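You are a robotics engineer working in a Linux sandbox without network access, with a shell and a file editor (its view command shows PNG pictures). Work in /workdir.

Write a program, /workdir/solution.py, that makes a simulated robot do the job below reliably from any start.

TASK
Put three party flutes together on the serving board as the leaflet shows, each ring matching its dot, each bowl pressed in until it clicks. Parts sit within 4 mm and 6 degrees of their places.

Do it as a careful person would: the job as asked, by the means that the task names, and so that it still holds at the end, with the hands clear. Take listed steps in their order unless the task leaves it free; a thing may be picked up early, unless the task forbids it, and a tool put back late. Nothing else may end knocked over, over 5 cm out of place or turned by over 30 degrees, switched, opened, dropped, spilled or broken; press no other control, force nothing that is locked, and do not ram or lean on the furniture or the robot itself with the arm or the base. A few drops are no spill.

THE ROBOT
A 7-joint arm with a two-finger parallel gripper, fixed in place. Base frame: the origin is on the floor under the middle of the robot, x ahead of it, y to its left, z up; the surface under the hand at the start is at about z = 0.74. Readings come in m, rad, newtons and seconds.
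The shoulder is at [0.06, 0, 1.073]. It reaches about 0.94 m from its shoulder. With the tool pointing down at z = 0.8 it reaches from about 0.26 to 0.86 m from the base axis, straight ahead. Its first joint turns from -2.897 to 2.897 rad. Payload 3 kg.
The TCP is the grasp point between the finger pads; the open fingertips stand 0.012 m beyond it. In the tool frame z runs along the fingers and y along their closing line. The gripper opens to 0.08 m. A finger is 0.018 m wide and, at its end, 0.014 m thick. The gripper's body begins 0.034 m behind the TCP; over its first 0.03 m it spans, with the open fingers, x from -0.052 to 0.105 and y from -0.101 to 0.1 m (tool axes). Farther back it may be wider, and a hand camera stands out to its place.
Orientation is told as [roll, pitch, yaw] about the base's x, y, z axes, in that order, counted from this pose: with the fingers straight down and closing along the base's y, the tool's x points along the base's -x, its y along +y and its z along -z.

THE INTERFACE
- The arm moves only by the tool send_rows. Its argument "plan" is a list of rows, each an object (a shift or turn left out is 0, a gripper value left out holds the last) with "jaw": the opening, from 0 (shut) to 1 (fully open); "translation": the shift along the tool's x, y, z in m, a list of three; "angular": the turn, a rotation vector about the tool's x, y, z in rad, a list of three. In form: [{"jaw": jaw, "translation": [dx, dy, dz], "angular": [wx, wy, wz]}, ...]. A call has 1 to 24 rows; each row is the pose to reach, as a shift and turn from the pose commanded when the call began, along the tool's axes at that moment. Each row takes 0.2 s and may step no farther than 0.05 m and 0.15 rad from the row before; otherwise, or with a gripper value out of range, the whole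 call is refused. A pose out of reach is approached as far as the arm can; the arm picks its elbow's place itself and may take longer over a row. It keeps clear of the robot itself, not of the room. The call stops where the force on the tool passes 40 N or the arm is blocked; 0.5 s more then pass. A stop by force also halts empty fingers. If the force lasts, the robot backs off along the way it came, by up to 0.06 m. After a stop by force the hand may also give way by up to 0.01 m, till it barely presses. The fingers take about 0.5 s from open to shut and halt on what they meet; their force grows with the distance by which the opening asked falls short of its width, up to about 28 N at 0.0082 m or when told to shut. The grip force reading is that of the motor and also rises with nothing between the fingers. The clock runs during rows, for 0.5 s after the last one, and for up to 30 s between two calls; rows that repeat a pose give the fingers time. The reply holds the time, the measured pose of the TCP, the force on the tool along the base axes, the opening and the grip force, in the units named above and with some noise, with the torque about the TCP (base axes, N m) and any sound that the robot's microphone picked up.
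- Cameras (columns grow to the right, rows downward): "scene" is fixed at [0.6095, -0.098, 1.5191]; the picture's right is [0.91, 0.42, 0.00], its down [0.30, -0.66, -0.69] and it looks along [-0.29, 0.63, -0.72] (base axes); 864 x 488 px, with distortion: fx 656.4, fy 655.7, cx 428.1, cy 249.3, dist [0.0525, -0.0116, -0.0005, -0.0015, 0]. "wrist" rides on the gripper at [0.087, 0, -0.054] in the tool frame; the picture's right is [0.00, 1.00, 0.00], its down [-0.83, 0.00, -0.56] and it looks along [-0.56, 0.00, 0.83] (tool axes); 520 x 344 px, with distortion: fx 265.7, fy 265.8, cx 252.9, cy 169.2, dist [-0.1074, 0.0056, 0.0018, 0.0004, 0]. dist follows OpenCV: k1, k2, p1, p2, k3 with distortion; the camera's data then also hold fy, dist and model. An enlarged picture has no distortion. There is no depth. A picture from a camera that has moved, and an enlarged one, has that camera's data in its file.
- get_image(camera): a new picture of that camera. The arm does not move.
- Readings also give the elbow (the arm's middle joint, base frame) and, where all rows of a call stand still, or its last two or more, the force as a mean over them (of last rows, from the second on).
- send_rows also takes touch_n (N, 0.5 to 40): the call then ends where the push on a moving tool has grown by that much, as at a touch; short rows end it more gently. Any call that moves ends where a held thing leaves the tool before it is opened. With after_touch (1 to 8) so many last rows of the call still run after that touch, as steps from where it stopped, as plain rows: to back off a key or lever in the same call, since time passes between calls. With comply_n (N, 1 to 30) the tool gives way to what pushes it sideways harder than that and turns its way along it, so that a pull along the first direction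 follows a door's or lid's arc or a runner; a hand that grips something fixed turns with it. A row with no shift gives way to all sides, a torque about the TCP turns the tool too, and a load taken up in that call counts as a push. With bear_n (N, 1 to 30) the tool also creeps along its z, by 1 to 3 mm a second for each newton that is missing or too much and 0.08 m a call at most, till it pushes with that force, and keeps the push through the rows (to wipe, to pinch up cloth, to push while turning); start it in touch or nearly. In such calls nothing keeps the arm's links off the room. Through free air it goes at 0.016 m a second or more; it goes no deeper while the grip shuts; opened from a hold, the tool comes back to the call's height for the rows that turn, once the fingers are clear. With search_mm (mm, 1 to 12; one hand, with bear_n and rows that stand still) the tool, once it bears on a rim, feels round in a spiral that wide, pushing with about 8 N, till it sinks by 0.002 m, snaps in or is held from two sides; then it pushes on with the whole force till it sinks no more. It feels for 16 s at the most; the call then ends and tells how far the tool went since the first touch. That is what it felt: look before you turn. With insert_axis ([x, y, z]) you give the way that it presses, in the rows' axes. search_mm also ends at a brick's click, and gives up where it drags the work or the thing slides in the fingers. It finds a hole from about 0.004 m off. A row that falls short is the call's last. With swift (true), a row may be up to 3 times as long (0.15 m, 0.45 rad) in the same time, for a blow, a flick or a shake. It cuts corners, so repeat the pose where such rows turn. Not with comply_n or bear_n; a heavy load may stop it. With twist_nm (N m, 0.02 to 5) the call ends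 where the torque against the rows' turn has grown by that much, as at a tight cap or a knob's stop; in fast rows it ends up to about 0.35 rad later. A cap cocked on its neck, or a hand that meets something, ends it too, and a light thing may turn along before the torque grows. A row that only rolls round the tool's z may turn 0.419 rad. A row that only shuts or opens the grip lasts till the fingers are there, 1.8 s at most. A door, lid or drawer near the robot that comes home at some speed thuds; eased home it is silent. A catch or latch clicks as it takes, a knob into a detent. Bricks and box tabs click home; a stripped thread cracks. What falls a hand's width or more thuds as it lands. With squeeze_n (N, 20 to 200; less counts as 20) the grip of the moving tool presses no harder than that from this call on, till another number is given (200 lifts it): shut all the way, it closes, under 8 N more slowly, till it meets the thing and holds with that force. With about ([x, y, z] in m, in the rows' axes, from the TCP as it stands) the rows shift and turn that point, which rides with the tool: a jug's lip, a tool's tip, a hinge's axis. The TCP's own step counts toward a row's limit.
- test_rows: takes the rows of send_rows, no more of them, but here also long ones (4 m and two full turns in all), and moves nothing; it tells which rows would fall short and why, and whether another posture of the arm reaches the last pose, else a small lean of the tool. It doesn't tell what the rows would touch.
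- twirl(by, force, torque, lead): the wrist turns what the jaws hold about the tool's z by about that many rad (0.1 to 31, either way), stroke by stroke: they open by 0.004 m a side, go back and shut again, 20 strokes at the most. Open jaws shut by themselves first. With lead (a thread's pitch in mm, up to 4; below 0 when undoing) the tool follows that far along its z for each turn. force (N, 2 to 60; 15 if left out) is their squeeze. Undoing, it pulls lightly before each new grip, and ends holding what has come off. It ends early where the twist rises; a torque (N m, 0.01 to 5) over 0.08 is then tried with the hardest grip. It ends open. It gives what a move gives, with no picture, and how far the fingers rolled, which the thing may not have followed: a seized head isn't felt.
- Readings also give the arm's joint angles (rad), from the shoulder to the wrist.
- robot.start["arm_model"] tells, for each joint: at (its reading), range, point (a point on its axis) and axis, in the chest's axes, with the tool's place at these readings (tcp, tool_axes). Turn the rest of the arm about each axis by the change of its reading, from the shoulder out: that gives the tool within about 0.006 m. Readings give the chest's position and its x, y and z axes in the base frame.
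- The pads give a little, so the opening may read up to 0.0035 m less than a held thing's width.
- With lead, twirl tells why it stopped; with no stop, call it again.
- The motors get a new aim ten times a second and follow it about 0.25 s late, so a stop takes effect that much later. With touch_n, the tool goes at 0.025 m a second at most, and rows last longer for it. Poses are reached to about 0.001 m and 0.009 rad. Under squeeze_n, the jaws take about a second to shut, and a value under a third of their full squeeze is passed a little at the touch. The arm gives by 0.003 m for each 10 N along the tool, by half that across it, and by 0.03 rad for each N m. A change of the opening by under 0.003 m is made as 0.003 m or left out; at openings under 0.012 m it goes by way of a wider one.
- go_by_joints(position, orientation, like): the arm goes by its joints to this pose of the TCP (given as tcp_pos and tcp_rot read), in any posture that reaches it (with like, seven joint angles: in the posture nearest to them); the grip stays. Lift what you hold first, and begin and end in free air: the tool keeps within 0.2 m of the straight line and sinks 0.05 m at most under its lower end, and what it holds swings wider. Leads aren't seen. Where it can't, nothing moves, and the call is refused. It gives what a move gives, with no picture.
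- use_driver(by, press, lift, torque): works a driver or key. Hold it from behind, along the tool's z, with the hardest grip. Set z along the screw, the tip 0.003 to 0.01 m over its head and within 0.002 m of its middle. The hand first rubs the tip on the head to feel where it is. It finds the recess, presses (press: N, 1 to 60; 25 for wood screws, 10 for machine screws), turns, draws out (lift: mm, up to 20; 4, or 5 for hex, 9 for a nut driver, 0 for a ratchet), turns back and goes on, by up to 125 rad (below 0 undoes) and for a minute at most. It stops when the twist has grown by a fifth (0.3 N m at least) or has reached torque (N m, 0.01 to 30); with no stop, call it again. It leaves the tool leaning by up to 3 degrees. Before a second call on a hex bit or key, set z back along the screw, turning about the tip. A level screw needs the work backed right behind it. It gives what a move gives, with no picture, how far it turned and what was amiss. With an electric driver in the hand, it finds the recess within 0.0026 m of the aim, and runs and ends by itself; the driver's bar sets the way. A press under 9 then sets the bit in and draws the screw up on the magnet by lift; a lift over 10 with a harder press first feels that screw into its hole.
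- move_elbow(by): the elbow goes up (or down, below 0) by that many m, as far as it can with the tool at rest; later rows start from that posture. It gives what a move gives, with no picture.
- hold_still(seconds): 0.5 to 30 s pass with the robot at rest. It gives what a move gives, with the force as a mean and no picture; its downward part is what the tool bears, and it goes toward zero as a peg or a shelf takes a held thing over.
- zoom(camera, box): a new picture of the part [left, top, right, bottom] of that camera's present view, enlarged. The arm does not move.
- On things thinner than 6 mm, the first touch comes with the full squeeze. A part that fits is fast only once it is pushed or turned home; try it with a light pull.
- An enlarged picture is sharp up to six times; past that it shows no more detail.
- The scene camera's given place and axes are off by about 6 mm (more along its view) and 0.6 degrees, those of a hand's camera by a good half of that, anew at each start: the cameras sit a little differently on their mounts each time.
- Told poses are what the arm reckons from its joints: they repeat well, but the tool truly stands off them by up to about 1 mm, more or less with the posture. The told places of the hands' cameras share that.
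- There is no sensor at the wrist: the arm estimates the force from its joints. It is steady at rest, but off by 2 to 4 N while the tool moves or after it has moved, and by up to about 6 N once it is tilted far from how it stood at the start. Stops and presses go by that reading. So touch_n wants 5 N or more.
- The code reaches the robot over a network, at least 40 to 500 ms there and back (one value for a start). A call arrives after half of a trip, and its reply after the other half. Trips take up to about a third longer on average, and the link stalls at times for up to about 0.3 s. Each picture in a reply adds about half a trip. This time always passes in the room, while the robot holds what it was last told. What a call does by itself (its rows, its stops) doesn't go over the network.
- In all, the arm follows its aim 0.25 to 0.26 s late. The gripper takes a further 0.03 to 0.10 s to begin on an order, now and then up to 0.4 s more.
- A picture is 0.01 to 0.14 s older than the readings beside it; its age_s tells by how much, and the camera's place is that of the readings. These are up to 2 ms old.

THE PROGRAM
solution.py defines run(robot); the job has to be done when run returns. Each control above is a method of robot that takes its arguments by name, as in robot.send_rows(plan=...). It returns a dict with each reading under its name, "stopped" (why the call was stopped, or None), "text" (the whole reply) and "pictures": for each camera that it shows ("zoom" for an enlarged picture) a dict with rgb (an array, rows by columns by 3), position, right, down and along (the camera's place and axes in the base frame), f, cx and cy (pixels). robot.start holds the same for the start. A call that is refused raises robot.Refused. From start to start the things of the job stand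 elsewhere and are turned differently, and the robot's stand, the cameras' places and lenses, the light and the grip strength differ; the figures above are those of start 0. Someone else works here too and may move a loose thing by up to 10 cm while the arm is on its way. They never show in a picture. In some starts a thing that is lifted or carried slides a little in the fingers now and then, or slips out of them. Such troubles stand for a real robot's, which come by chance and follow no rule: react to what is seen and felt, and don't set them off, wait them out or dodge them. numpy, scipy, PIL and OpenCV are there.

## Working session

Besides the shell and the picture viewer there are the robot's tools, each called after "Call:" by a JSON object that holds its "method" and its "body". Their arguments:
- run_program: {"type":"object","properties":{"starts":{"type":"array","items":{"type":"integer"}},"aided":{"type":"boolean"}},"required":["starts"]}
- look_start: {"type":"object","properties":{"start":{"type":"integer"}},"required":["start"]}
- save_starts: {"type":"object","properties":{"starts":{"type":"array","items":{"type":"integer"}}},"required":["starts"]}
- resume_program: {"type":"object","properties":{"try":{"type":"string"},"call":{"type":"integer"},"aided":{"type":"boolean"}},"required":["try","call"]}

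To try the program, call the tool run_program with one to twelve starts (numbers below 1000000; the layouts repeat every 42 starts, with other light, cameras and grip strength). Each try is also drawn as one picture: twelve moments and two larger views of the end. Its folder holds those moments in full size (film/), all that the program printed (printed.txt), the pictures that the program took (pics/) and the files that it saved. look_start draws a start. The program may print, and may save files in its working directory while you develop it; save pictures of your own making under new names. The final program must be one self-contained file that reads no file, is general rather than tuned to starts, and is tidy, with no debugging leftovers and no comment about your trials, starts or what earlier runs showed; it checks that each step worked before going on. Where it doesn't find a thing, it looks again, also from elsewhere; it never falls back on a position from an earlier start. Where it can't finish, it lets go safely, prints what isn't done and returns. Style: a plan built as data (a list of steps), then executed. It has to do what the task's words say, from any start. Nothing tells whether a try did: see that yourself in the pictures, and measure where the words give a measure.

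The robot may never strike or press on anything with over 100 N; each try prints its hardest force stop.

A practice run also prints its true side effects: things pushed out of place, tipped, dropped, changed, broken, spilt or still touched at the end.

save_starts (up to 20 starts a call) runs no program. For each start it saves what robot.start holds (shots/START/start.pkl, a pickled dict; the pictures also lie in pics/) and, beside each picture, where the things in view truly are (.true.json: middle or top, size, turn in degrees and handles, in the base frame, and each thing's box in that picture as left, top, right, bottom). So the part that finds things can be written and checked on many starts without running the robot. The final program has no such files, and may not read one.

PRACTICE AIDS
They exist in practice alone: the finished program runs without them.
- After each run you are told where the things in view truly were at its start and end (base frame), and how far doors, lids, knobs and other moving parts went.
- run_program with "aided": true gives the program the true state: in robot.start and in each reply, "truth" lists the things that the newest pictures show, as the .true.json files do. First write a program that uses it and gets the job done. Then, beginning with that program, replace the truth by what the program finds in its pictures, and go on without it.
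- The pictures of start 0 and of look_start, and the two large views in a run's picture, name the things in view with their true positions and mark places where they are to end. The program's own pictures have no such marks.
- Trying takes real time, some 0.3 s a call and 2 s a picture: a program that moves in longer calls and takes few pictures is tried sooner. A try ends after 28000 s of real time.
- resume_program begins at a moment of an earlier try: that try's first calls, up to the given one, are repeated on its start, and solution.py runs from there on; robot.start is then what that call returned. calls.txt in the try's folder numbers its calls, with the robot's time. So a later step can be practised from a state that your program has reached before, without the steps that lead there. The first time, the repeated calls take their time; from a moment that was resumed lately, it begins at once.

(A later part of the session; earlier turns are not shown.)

View /workdir/tmp/a.png

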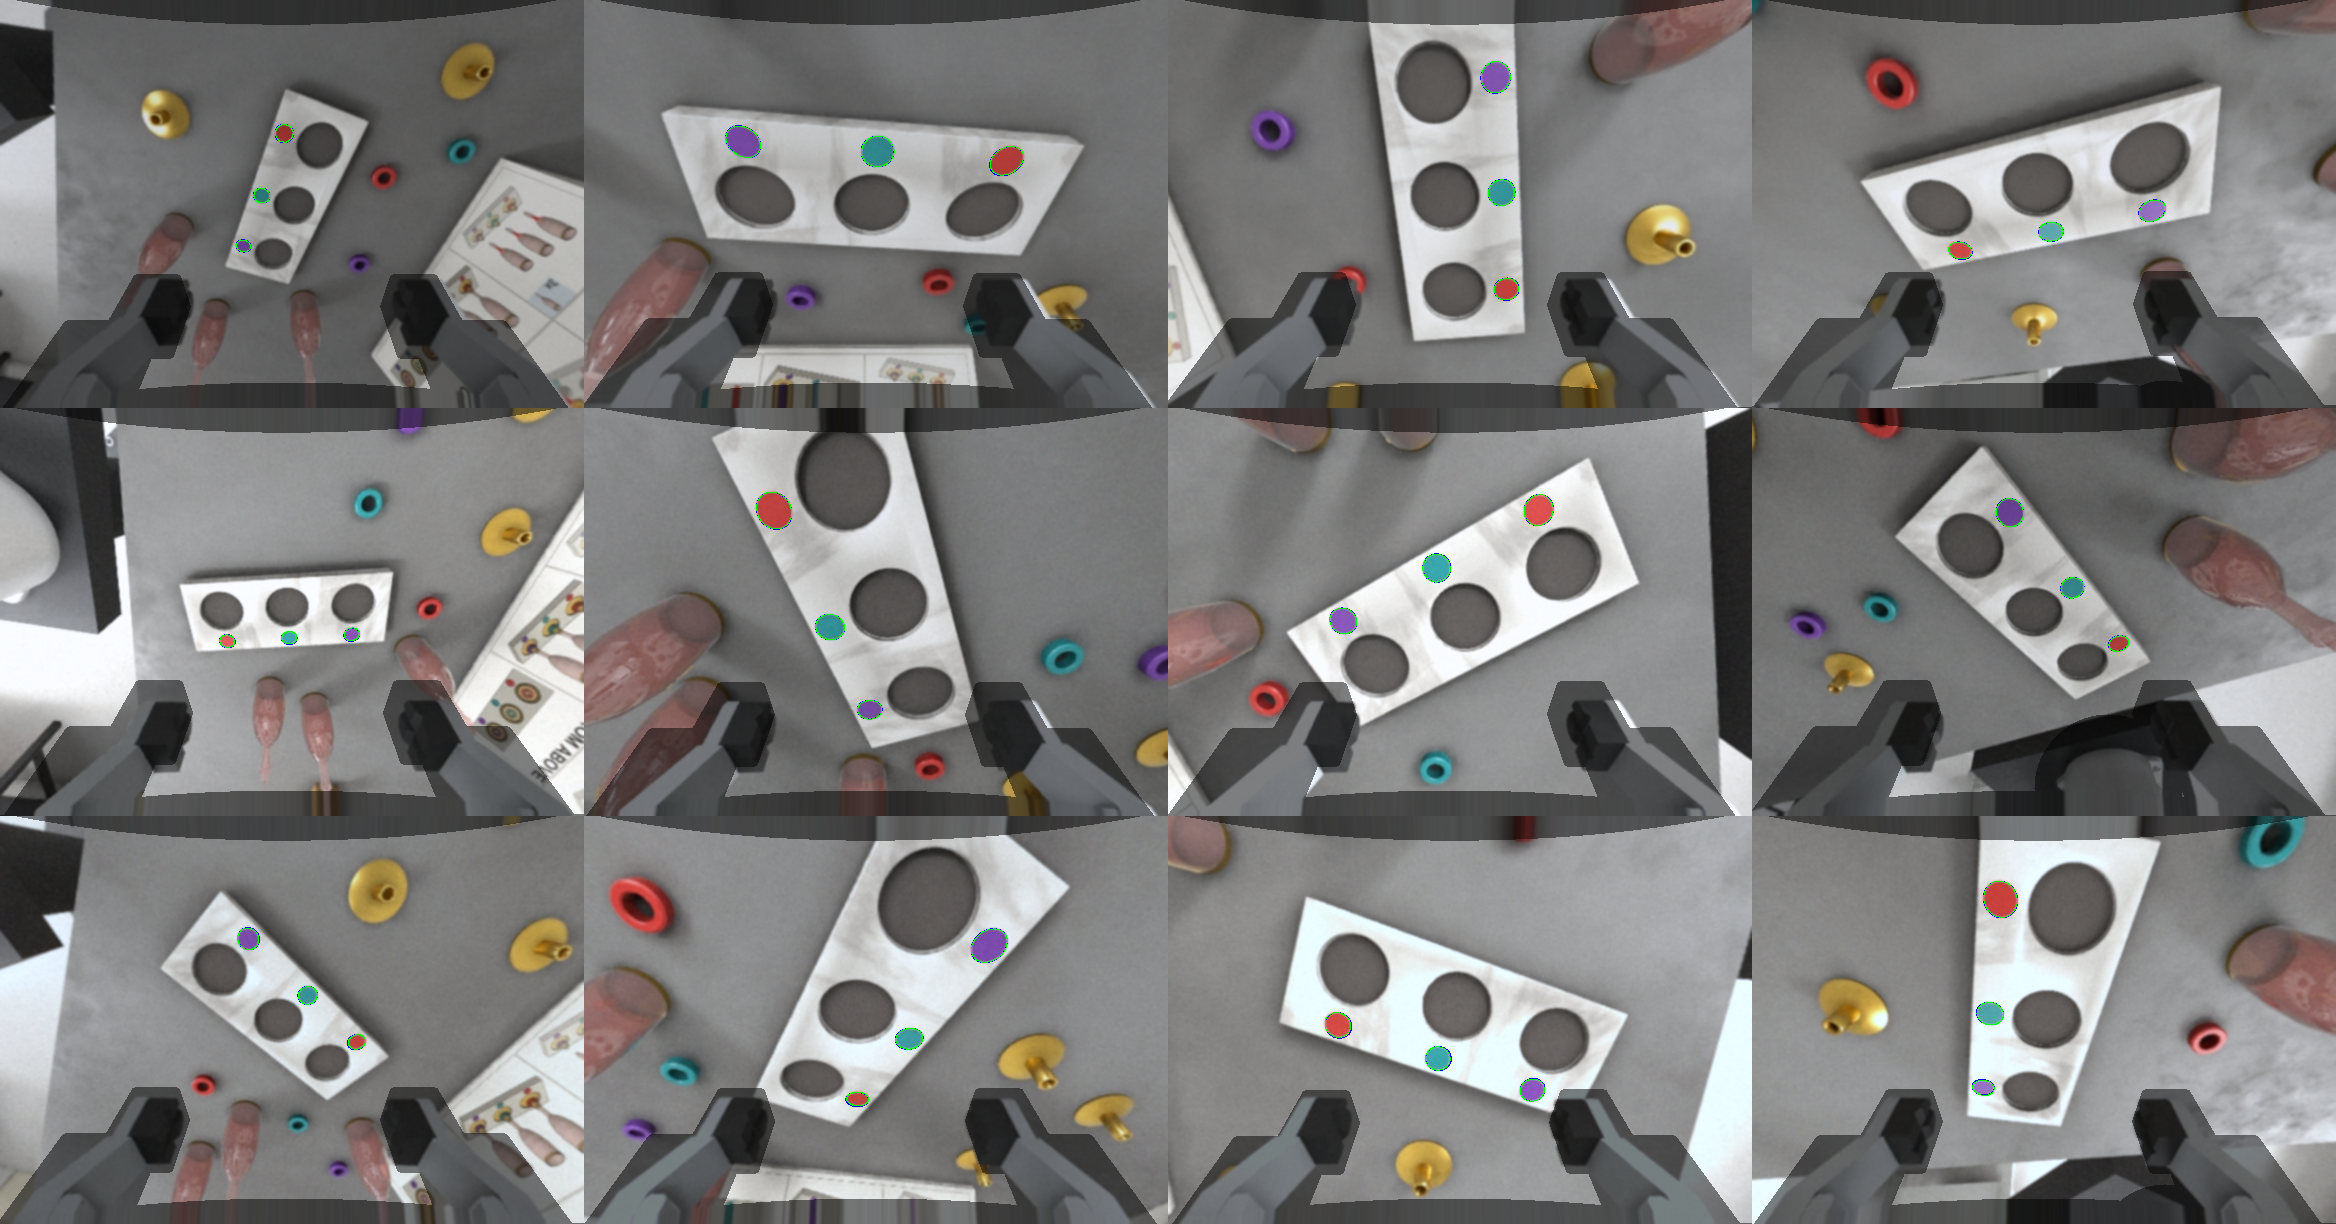

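```bash
cd /workdir && cat mk.sh && wc -l src/*.py && cat src/g_job.py
```

```text
#!/bin/bash
cd /workdir
if [ "$1" = final ]; then cat src/*.py > solution.py; else cat src/*.py dev/rec.py $@ > solution.py; fi
python3 -c "import ast;ast.parse(open('/workdir/solution.py').read())" && python3 -c "exec(open('/workdir/solution.py').read())" && echo built
  258 src/a_head.py
  319 src/b_view.py
  157 src/c_arm.py
  207 src/d_room.py
  190 src/e_plan.py
  122 src/f_hand.py
  607 src/g_job.py
 1860 total
# ---------------------------------------------------------------- the job

SIDE_GRIP_HEIGHT = 0.055                   # leaves the hand clear of the table and, upside down, of the board
TRIES, MOST_STOPS = 8, 4

# Where to feel for a hole, ahead and aside of where it should be, in units of the play that it leaves.
PECKS = [(0, 0)] + [radius * heading(first + sixth * np.pi / 3)[:2]
                    for radius, first in ((1, 0), (2, 0), (1.73, np.pi / 6)) for sixth in (0, 3, 1, 4, 2, 5)]
PLAY = {"foot": 0.0017, "ring": 0.0025, "bowl": 0.0025}


def grip_on(part, height, lean, ahead=0.002):
    """The part in the tool frame, with this height of its axis between the pads."""
    axis = np.array([np.sin(lean), 0, -np.cos(lean)])
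    return replace(part, base=ahead * UP - height * axis, axis=axis)


def grips(part, makeshift):
    """The ways to hold a part, each with its cost. A makeshift grip only serves to stand it up elsewhere."""
    leans, slants = (0, 0.25, -0.25, 0.5, -0.45, 0.8, 1.05), (0, 0.2, -0.2, 0.4, -0.4, 0.7, -0.7)
    if not makeshift:
        if part.kind == "bowl":
            return [(0.0, grip_on(part, SIDE_GRIP_HEIGHT, np.pi / 2))]
        heights = [0.023 if part.kind == "foot" else 0.002 + 0.01 * np.cos(lean) + 0.009 * abs(np.sin(lean))
                   for lean in leans]
        return [(abs(lean), grip_on(part, height, lean)) for height, lean in zip(heights, leans)]
    if part.kind == "foot":
        return [(abs(slant), grip_on(part, 0.021, side * 1.3 + slant, 0.0065)) for side in (-1, 1) for slant in slants]
    if part.kind == "ring":
        return [(abs(slant), grip_on(part, part.shape.waist, 1.4 + slant)) for slant in slants]
    if part.standing:
        return [(abs(lean), grip_on(part, 0.138, lean)) for lean in leans]
    return [(abs(slant), grip_on(part, height, np.pi / 2 + slant))
            for height in (0.03, 0.07, 0.118) for slant in slants]


def opening_for(grip):
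    by_stem = grip.kind == "foot" or np.linalg.norm(grip.base) > 0.1
    return 0.04 if by_stem else 0.05 if grip.kind == "ring" else OPEN


def sideways(grip):
    return grip.kind == "bowl" and grip.axis[0] > 0.95 and abs(grip.base[0] + SIDE_GRIP_HEIGHT) < 0.025


def stand_off(pose, grip):
    """The pose before a grasp from which the wrist camera shows the whole part."""
    return pose.shifted(pose.axes @ [0.025 if sideways(grip) else 0, 0, -0.055])


def visit(grip, pose, hover):
    """The poses for setting a part down: over its seat, nearly in it, and away from it."""
    level = sideways(grip)
    away = [pose.shifted(rise * UP - 0.06 * pose.axes[:, 2]) for rise in ((0.01, 0.1) if level else (0,))]
    return [pose.shifted((hover + 0.012) * UP), pose.shifted((0.002 if level else 0) * UP)] + away


class Job:
    """The steps of the job."""

    def __init__(self, robot):
        self.hand = Hand(robot)
        self.mishaps = Setback, robot.Refused, ValueError, cv2.error     # the last two where a fit breaks down
        pictures = robot.start["pictures"]
        scene = self.hand.view_of(pictures["scene"], "scene") if "scene" in pictures else self.hand.look("scene")
        self.room = Room(scene)
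        board = find_board(scene, self.room.table + Board.SIZE[2])
        if board:
            self.room.centre = (self.room.centre + board.frame.place) / 2
        self.clicked = set()
        self.lost = []                     # sorts of which the last search left some missing
        self.shunned = []                  # postures that the arm failed to reach
        self.inspected = None              # what stood on the board when it was last looked over
        self.board_known = False

    # ---- getting about

    def planner(self, opening):
        return Planner(self.hand.arm, self.room, self.hand.joints, opening, self.hand.held)

    def plan(self, options, opening=None):
        opening = self.hand.opening + 0.016 if self.hand.held else opening or OPEN
        return self.planner(opening).best(options, self.shunned)

    def cross(self, route):
        """Go up and across to over the end of a route."""
        self.hand.go(route.rise)
        if not route.by_joints:
            self.hand.go(route.crossing, None if self.hand.held else OPEN)
        elif not self.hand.swing(route.crossing):
            self.shunned = self.shunned[-2:] + self.hand.arm.follow(route.crossing[-1], route.descent)[-1:]
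            raise Setback("the arm did not reach its posture")

    def descend(self, route, opening=None):
        """Come down at the end of a route, slowly where the hand is low, and come to rest."""
        hand = self.hand
        high = [pose for pose in route.descent
                if hand_balls(pose, hand.opening, hand.held)[:, 2].min() > self.room.table + 0.06]
        hand.go(high + (high[-1:] or [hand.aim]), opening)
        hand.creep(route.descent[len(high):])

    def look_at(self, point, aside=0.0, elevation=1.25, distance=0.4):
        """A wrist picture of a point from about this direction, or None where the arm finds no such place."""
        options = [Option(abs(yaw) + 2 * abs(tilt) + 5 * abs(step),
                          [sight(point, bearing(point) + aside + yaw, elevation + tilt, distance + step)])
                   for yaw in (0, -0.3, 0.3, -0.7, 0.7) for tilt in (0, -0.2, 0.2, -0.4)
                   for step in (0, -0.05, 0.05, 0.1, 0.17)]
        route = self.plan(options)
        if route is None:
            return None
        self.cross(route)
        self.descend(route, None if self.hand.held else OPEN)
        return self.hand.look()

    # ---- finding things

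    def sweep(self):
        """Wrist pictures of the table: the middle of the work first, then farther out and from other sides."""
        middle = bearing(self.room.centre)
        side = 1 if bearing(self.hand.pose.place) > middle else -1
        for angle, reach, aside in ((0.5, 0.66, 0), (0, 0.66, 0), (-0.5, 0.66, 0), (-0.3, 0.75, -0.8),
                                    (-0.3, 0.75, 0.8), (0.3, 0.75, 0.8), (0.3, 0.75, -0.8),
                                    (0.95, 0.7, 0), (0, 0.45, 0), (-0.95, 0.7, 0)):
            view = self.look_at(reach * heading(middle + side * angle) + self.room.table * UP, aside, 1.3, 0.5)
            if view:
                yield view

    def survey(self):
        """Find the board and the parts, map the free table and put the cameras' told places right."""
        room, views = self.room, []
        for view in self.sweep():
            views.append(view)
            room.board = room.board or find_board(view, room.table + Board.SIZE[2])
            room.observe(view)
            room.chart(view)
            if len(views) >= 3 and room.board and not room.missing(None):
                break
        if not room.board:
            raise Setback("the serving board was not found")
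        room.measure_room()
        self.calibrate_wrist()
        self.calibrate_scene()
        self.board_known = True
        for view in views:
            view.remount(self.hand.mounts["wrist"])
            room.observe(view)
        room.observe(self.hand.look("scene"), fixed=True)
        for view in views:
            room.chart(view)
        room.measure_room()

    def calibrate_wrist(self):
        """Fit the wrist camera's mount, the board and the table's height to views of the dots from all round."""
        room, views, boards = self.room, [], []
        for aside, elevation, distance in ((-1.3, 1.1, 0.36), (0, 0.95, 0.2), (1.4, 1.35, 0.22), (2.8, 1.0, 0.22)):
            view = self.look_at(room.board.frame.place, aside, elevation, distance)
            board = view and find_board(view, room.table + Board.SIZE[2])
            if view:
                room.observe(view)
                room.chart(view)
            if board:
                if boards and np.linalg.norm(board.frame.place - boards[-1].frame.place) > 0.025:
                    room.board = board
                    raise Setback("the board moved")
                room.board = board
                views.append(view)
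                boards.append(board)
        if len(views) < 2:
            raise Setback("the board's dots were not seen from enough sides")

        def build(values):
            self.hand.mounts["wrist"] = values[:6] * [0.004, 0.004, 0.007, 0.007, 0.007, 0.01]
            for view in views:
                view.remount(self.hand.mounts["wrist"])
            return boards[0].nudged(values[6:9] * [0.01, 0.01, 0.001], 0.1 * values[9])

        board = build(adjust(views, lambda values: build(values).dots, 10, (0.02, 0.01, 0.004, 0.002)))
        if np.mean([view.support(dot) for view in views for dot in board.dots]) < 0.75:
            self.hand.mounts["wrist"] = np.zeros(6)
            raise Setback("the views of the board do not agree")
        room.board, room.table = board, board.frame.place[2] - Board.SIZE[2]

    def calibrate_scene(self):
        """Turn the scene camera's told axes so that it shows the things where the wrist camera found them."""
        room, view = self.room, self.hand.look("scene")
        margin, votes = 24, 0
        for colour in TINTS:
            expected = view.cover([thing for thing in room.loose + room.board.dots if thing.colour == colour])
            seen = np.pad(view.mask(colour), margin).astype(np.float32)
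            votes = votes + cv2.matchTemplate(seen, expected.astype(np.float32), cv2.TM_CCORR) / (expected.sum() + 50)
        right, down = (np.array(cv2.minMaxLoc(votes)[3]) - margin) / view.focal
        rough = self.hand.mounts["scene"] + [0, 0, 0, down, -right, 0]

        def build(values):
            self.hand.mounts["scene"] = rough + values * 0.003
            view.remount(self.hand.mounts["scene"])
            return room.loose + room.board.dots

        build(adjust([view], build, 6, (0.006, 0.003)))

    def inspect_board(self):
        """Look at the board from over its dots: where it lies now, and whether all that was put on it still is."""
        room = self.room
        over_dots = bearing(room.board.frame.axes[:, 1]) - bearing(room.board.frame.place)
        near = (self.look_at(room.board.frame.place, over_dots + aside, 1.3, 0.36) for aside in (0, 1.2, -1.2))
        for view in itertools.chain(filter(None, near), self.sweep()):
            boards = filter(None, [fit_board([view], room.board), find_board(view, room.table + Board.SIZE[2])])
            board = next((board for board in boards if board.colours == room.board.colours
                          and np.median([view.support(dot) for dot in board.dots]) > 0.6), None)
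            if not board:
                continue
            moved = np.linalg.norm(board.corners() - room.board.corners(), axis=1).max()
            room.board = board if moved > 0.003 else room.board
            if moved > 0.12:
                return self.inspect_board()
            for step in itertools.product(("bowl", "ring", "foot"), COLOURS):
                verdict = self.sits(view, step)
                if verdict is not None:
                    room.seated = room.seated | {step} if verdict else room.seated - {step}
            self.clicked &= room.seated
            room.observe(view, self.hand.load)
            room.measure_room()
            self.board_known, self.inspected = True, set(room.seated)
            return
        raise Setback("the serving board was not found")

    def sits(self, view, step):
        """True where a view shows a part in its place, False where it shows the place empty, else None."""
        seat = self.room.board.seat(*step)
        before = [thing for thing in self.room.seats + self.room.loose + [self.hand.load]
                  if thing and view.depth(thing.middle) < view.depth(seat.middle) - 0.002]
        whole = view.cover([seat])
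        shown = (whole & ~view.hidden & ~view.cover(before, 0.001)) > 0
        if not shown.sum() > 0.3 * whole.sum() > 20:
            return None
        if view.mask(seat.colour)[shown].mean() < 0.15:
            return False
        seen = fit([view], seat, STANDING) if seat.kind == "ring" else match(view, seat, SEATED)[0]
        return True if seen.agrees_with(seat) and view.support(seen) > 0.3 else None

    def examine(self, sort, place):
        """Find a part that may lie anyhow near a place, from two sides."""
        room, views, rays = self.room, [], []
        known = room.loose + room.seats + room.board.dots
        for aside in (0.9, -0.9, 0.0):
            view = self.look_at(place, aside, 1.05, 0.3) if len(views) < 2 else None
            pixels = list(room.suspects(view, sort, known)) if view else []
            if pixels:
                views.append(view)
                rays.append(unit(view.rays(min(pixels, key=lambda p: np.linalg.norm(p - view.project(place))))))
        if len(views) < 2:
            return None
        across = [np.eye(3) - np.outer(ray, ray) for ray in rays]
        middle = np.linalg.pinv(sum(across)) @ sum(a @ view.camera.place for a, view in zip(across, views))
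        axes = [UP, -UP] + [np.cos(rise) * heading(angle) + np.sin(rise) * UP
                            for rise in (-0.6, 0, 0.5, 1.0) for angle in full_circle(20)]
        guesses = [Thing(*sort, middle - SHAPES[sort[0]].waist * axis, axis) for axis in axes]

        def overlap(thing):
            return sum((2.0 * view.mask(thing.colour)[view.cover([thing]) > view.hidden] - 1).sum() for view in views)

        def support(thing):
            return np.mean([view.support(thing) for view in views])

        fits = [fit(views, guess, ANYHOW, reaches=(0.02, 0.01, 0.005, 0.002))
                for guess in sorted(guesses, key=overlap)[-6:]]
        thing = max(filter(room.bears, fits), key=lambda thing: support(thing) + 0.02 * thing.axis[2], default=None)
        if thing is None:
            return None
        if thing.kind == "ring" and thing.axis[2] < 0:
            thing = replace(thing, base=thing.at(thing.shape.length), axis=-thing.axis)
        resting = room.at_rest(thing)
        resting = fit(views, resting, STANDING if resting.standing else LYING)
        if support(resting) > support(thing) - 0.12 and room.bears(resting, 0.002):
            thing = resting
        return thing if support(thing) > 0.45 else None

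    def search(self, sorts):
        """Look for missing parts: first around the hand, then all over the table."""
        room, tried = self.room, []
        below = np.r_[self.hand.pose.place[:2], room.table]
        for view in itertools.chain(filter(None, [self.look_at(below, 0, 1.3, 0.45)]), self.sweep()):
< truncated lines 296-308 >
... else:
            room.mistaken.clear()
        room.measure_room()

    def watch(self, wrist=True):
        """Take note of anything that has been moved; tell whether there is."""
        room, scene = self.room, self.hand.look("scene")
        changed = room.observe(scene, self.hand.load, fixed=True)
        if room.gone(scene, room.board.dots, fixed=True):
            room.in_scene -= set(room.board.dots)
            self.board_known = False
            raise Setback("the board seems to have moved")
        if wrist:
            changed |= room.observe(self.hand.look(), self.hand.load)
        return changed

    # ---- picking up and putting down

    def fitness(self, grip, seat):
        """What it will cost to put a part that is held like this onto its seat."""
        planner = Planner(self.hand.arm, self.room, self.hand.joints, opening_for(grip) - 0.005, grip)
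        options = [Option(0.0, visit(grip, pose, 0.02)) for pose in all_round(grip, seat, 16)]
        return next((min(cost, 6) for cost, _, _ in planner.ranked(options)), 6)

    def pick(self, parts, ways):
        """Take up the handiest of these parts in one of these ways; tell whether any could be got at."""
        hand, room = self.hand, self.room
        options = [Option(cost + 0.4 * (1 + pose.axes[2, 2]), [stand_off(pose, grip), pose], part, grip)
                   for part in parts for cost, grip in ways
                   for pose in all_round(grip, part, 48 if sideways(grip) else 24)]
        opening = max(opening_for(grip) for _, grip in ways)
        route = self.plan(options, opening)
        if route is None:
            return False
        part, grip = route.option.part, route.option.grip
        self.cross(route)
        if self.watch():
            raise Setback("something has been moved")
        room.forget(part)
        self.descend(route, opening)
        view = hand.look()
        seen = fit([view], part, STANDING if part.axis[2] == 1 else LYING)
        room.remember(seen)
        if view.support(seen) < 0.5:
            room.forget(seen)
            if (view.presence(part) or 0) > 0.5:
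                room.mistaken.append(part)
            raise Setback(f"the {part.kind} is not as it was seen")
        if np.linalg.norm(seen.middle - part.middle) > 0.008:
            raise Setback(f"the {part.kind} is not where it was seen")
        part, _ = match(view, seen, NEARBY)
        goal = holding(grip, part, route.option.poses[-1].axes)
        hand.creep(hand.aim.line_to(goal.shifted(0.002 * UP), 0.02))
        hand.settle(goal, within=0.0007)
        hand.grip(0.0)
        room.forget(seen)
        if hand.opening < 0.006:
            raise Setback(f"the fingers missed the {part.kind}")
        hand.hold(part)
        return True

    def fetch(self, seat):
        """Take up a part for this seat, first one that has strayed onto the board."""
        room = self.room
        if room.missing(None) not in ([], self.lost) or not room.parts(seat.sort):
            seated = set(room.seated)
            self.search(room.missing(None))
            self.lost = room.missing(None)
            if room.seated != seated:
                raise Setback("a part has turned up in its place")
        parts = room.parts(seat.sort)
        if not parts:
            self.board_known = False
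            raise Setback(f"no {seat.colour} {seat.kind} was found")
        strays = [part for part in parts if room.board.distance(part.base) < 0.005 or not part.standing]
        ways = grips(seat, makeshift=False)
        ways = [(cost + (len(ways) > 1 and self.fitness(grip, seat)), grip) for cost, grip in ways]
        for group in filter(None, (strays, [part for part in parts if part not in strays])):
            if self.pick(group, ways):
                return
            if self.make_room(group):
                raise Setback("a part had to be put elsewhere first")
        for part in parts:
            room.forget(part)
        room.mistaken += parts
        raise Setback(f"the {seat.kind} cannot be got at")

    def make_room(self, parts):
        """Stand one of these parts, or a neighbour that is in the way, on a free spot; tell whether that was done."""
        gaps = {thing: min(np.linalg.norm(thing.base - part.base) for part in parts)
                for thing in self.room.loose if thing.kind == "bowl" or not thing.standing}
        for thing in sorted((thing for thing in gaps if gaps[thing] < 0.16), key=gaps.get):
            for _, ways in itertools.groupby(grips(thing, makeshift=True), lambda way: opening_for(way[1])):
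                if self.pick([thing], list(ways)):
                    self.put_aside()
                    return True
        return False

    def check_grip(self):
        """See how the part sits in the fingers now: it may have slid along, or even swung round."""
        hand = self.hand
        view, load, across = hand.look(), hand.load, hand.pose.axes[:, 1]
        frame = Pose(hand.pose.place, np.column_stack([np.cross(across, load.axis), across, load.axis]))
        (slid, fair), (swung, better) = (match(view, load, freedom, frame) for freedom in (SLID[load.kind], SWUNG))
        hand.hold(swung if better > (1.18 if load.kind == "bowl" else 1.4) * fair else slid)

    def carry(self, seats, hover):
        """Bring the held part over the handiest of these seats, given with their costs; return that seat."""
        hand = self.hand
        for _ in range(3):
            route = self.plan([Option(cost, visit(hand.held, pose, hover), seat) for cost, seat in seats
                               for pose in all_round(hand.held, seat, 16 if cost else 48)])
            if route is None:
                return None
            self.cross(route)
            if self.watch(wrist=False):
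                continue
            self.descend(route)
            self.check_grip()
            seat = route.option.part
            poses = visit(hand.held, holding(hand.held, seat, hand.pose.axes), hover)
            if self.planner(hand.opening + 0.016).cost_of(hand.joints, poses) < np.inf:
                self.line_up(seat, hover)
                return seat
        return None

    def line_up(self, seat, hover):
        """Hold the part exactly over a nearby seat."""
        hand = self.hand
        pose = holding(hand.held, seat, hand.pose.axes)
        hand.settle(pose.shifted(hover * UP), hand.held.at(seat.shape.length if seat.axis[2] < -0.9 else 0))

    def lower(self, seat, beyond):
        """Lower the held part onto its seat till it touches; return how far above the seat it ends."""
        hand = self.hand
        hand.shift((seat.base[2] - hand.load.base[2] - beyond) * UP, 0.003, touch_n=TOUCH)
        return hand.load.base[2] - seat.base[2]

    def let_go(self):
        """Open the fingers, once more if a bowl clings to one, and draw back to where the part can be seen."""
        hand = self.hand
        part, level = hand.load, sideways(hand.held)
        hand.release()
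        for _ in range(3 if level else 0):
            if abs(hand.pose.into(fit([hand.look()], part, STANDING).middle)[1]) < 0.0035:
                break
            self.board_known = False
            hand.grip(0.0)
            hand.release()
        hand.shift(-0.06 * hand.pose.axes[:, 2] + (0.01 if level else 0) * UP, 0.02)

    def put_aside(self):
        """Put the held part on a free spot: upright, else lying or at a slant from which it falls upright."""
        hand, room, seats = self.hand, self.room, []
        slants, drop = ((np.pi / 2,), 0.0) if hand.held.kind == "bowl" else ((0.5, 0.8, 1.0), 0.01)
        leanings = [(0, 0)] + list(itertools.product(slants, full_circle(8)))
        for (rank, spot), (slant, angle) in itertools.product(enumerate(room.free_spots(hand.pose.place)), leanings):
            seat = replace(hand.held, base=spot, axis=turn(slant * heading(angle)) @ UP)
            shift = np.r_[(spot - seat.middle)[:2], room.table + drop - np.vstack(seat.surface(24))[:, 2].min()]
            seats.append((0.2 * rank + 5 * slant, replace(seat, base=spot + shift)))
        seat = self.carry(seats, 0.006)
        if not seat:
            raise Setback(f"there is no place to put the {hand.held.kind} down")
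        self.lower(seat, drop + 0.012)
        self.let_go()
        room.remember(room.at_rest(seat))

    # ---- assembling

    def insert(self, step):
        """Put the held part into its place, and try again close by where it lands on an edge."""
        hand, (kind, _) = self.hand, step
        seat = self.room.board.seat(*step)
        depth = {"foot": Board.RECESS_DEPTH, "ring": SHAPES["foot"].length - RING_REST, "bowl": PIN_LENGTH}[kind]
        hover = depth + 0.005
        for count, (ahead, aside) in enumerate(PECKS if self.carry([(0, seat)], hover) else ()):
            across = hand.pose.axes[:, 1]
            offset = PLAY[kind] * (ahead * np.cross(across, UP) + aside * across)
            if count:
                self.line_up(replace(seat, base=seat.base + offset), hover)
            hand.sounds.clear()
            if self.lower(seat, 0.0 if kind == "ring" else 0.001) > min(0.5 * depth, 0.006):
                hand.shift(0.006 * UP)
            elif kind != "bowl" or self.press_in(step):
                return
            else:
                hand.shift(hover * UP)
                break
        self.put_aside()
        self.board_known = False
        raise Setback(f"the {kind} did not go into its place")

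    def press(self, step, travel):
        """Push down in small steps till a click is heard, then ease off; return the greatest force."""
        hand = self.hand
        floor, forces = hand.pose.place[2] - travel, [hand.force[2]]
        while not hand.sounds and forces[-1] < HARDEST_PRESS and hand.pose.place[2] > floor and len(forces) < 15:
            hand.shift(-0.0015 * UP)
            forces.append(hand.force[2])
        if any(word in sound for sound in hand.sounds for word in ("snap", "click")):
            self.clicked.add(step)
        hand.shift(max(hand.pose.place[2] - hand.aim.place[2], 0) * UP)
        return max(forces)

    def press_in(self, step):
        """Press the held bowl in; tell whether it clicked, or at least stands in the foot and may be let go."""
        hand, seat = self.hand, self.room.board.seat(*step)
        force = self.press(step, hand.load.base[2] - seat.base[2] + 0.002)
        if step in self.clicked:
            return True
        self.board_known = False
        self.check_grip()
        aside = hand.load.at(seat.shape.length) - seat.at(seat.shape.length)
        return force > KNOCK and np.linalg.norm(aside[:2]) < 0.0045

    def fit_part(self, kind, colour):
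        """Put a foot, a ring or a bowl in its place at the dot of this colour."""
        hand, room, step = self.hand, self.room, (kind, colour)
        seat = room.board.seat(*step)
        if hand.held and (hand.held.sort != seat.sort or kind == "bowl" and not sideways(hand.held)):
            self.put_aside()
        if not hand.held:
            self.fetch(seat)
        self.insert(step)
        room.seated.add(step)
        self.let_go()
        if not self.sits(hand.look(), step):
            room.seated.discard(step)
            self.board_known = False
            raise Setback(f"the {kind} was not seen in its place")

    def press_home(self, colour):
        """Press a bowl that has not clicked yet by its rim, from above."""
        hand, room, step = self.hand, self.room, ("bowl", colour)
        rim = room.board.seat(*step).base
        opening = 2 * SHAPES["bowl"].radius - 0.017
        route = self.plan([Option(0.0, [Pose(rim + 0.024 * UP, turn(yaw * UP) @ FINGERS_DOWN)])
                           for yaw in full_circle(24)], opening)
        if route is None:
            raise Setback("the bowl's rim cannot be got at")
        self.cross(route)
        self.descend(route, opening)
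        hand.settle(route.option.poses[0])
        hand.sounds.clear()
        hand.shift(-0.016 * UP, 0.002, touch_n=TOUCH)
        self.press(step, 0.008)
        hand.shift(0.04 * UP)
        if step not in self.clicked:
            self.board_known = False
            raise Setback("the bowl did not click")

    def stand_clear(self):
        """Put down what is still held, on a free spot or else right below, and lift the hand clear of everything."""
        hand = self.hand
        with suppress(*self.mishaps):
            if hand.held:
                self.put_aside()
        with suppress(*self.mishaps):
            if hand.held:
                hand.shift((self.room.table - hand.pose.place[2]) * UP, 0.005, touch_n=TOUCH)
                self.let_go()
        with suppress(*self.mishaps):
            rise = self.planner(hand.opening).climb(hand.joints, HIGH_LEVELS[1])
            hand.send([hand.arm.tool(joints) for joints in rise[1:]])


@dataclass(frozen=True)
class Step:
    """A line of the plan: what to do, how to tell that it is done, and the flute that it belongs to."""
    name: str
    do: Callable
    done: Callable
    flute: str = None


def build_plan(job):
    room = job.room
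    first, _, last = (np.linalg.norm(dot.base[:2]) for dot in room.board.dots)
    order = room.board.colours[::1 if first > last else -1]        # from the far end to the near one
    plan = [Step("look the board over", job.inspect_board, lambda: job.board_known)]
    for kind, colour in itertools.product(("foot", "ring", "bowl"), order):
        step = (kind, colour)
        plan.append(Step(f"put the {kind} at the {colour} dot", partial(job.fit_part, *step),
                         lambda step=step: step in room.seated, colour))
        if kind == "bowl":
            plan.append(Step(f"press the bowl at the {colour} dot till it clicks", partial(job.press_home, colour),
                             lambda step=step: step in job.clicked, colour))
    return plan + [Step("look the flutes over", job.inspect_board, lambda: job.inspected == room.seated)]


def execute(job, plan):
    """Always work on the first step that is not done; return those that are left."""
    setbacks = Counter()
    while True:
        left = [step for step in plan if not step.done()]
        hopeless = {step.flute for step in left if setbacks[step] >= TRIES}
        step = next((step for step in left if step.flute not in hopeless), None)
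        if step is None or None in hopeless or job.hand.stops >= MOST_STOPS:
            return left
        try:
            step.do()
        except job.mishaps as reason:
            setbacks[step] += 1
            print(f"{step.name}: {reason}")


def run(robot):
    job = Job(robot)
    left = execute(job, [Step("find the board and the parts", job.survey, lambda: job.board_known)])
    if not left:
        left = execute(job, build_plan(job))
    job.stand_clear()
    print("Not done: " + "; ".join(step.name for step in left) if left else "The three flutes are put together.")
```

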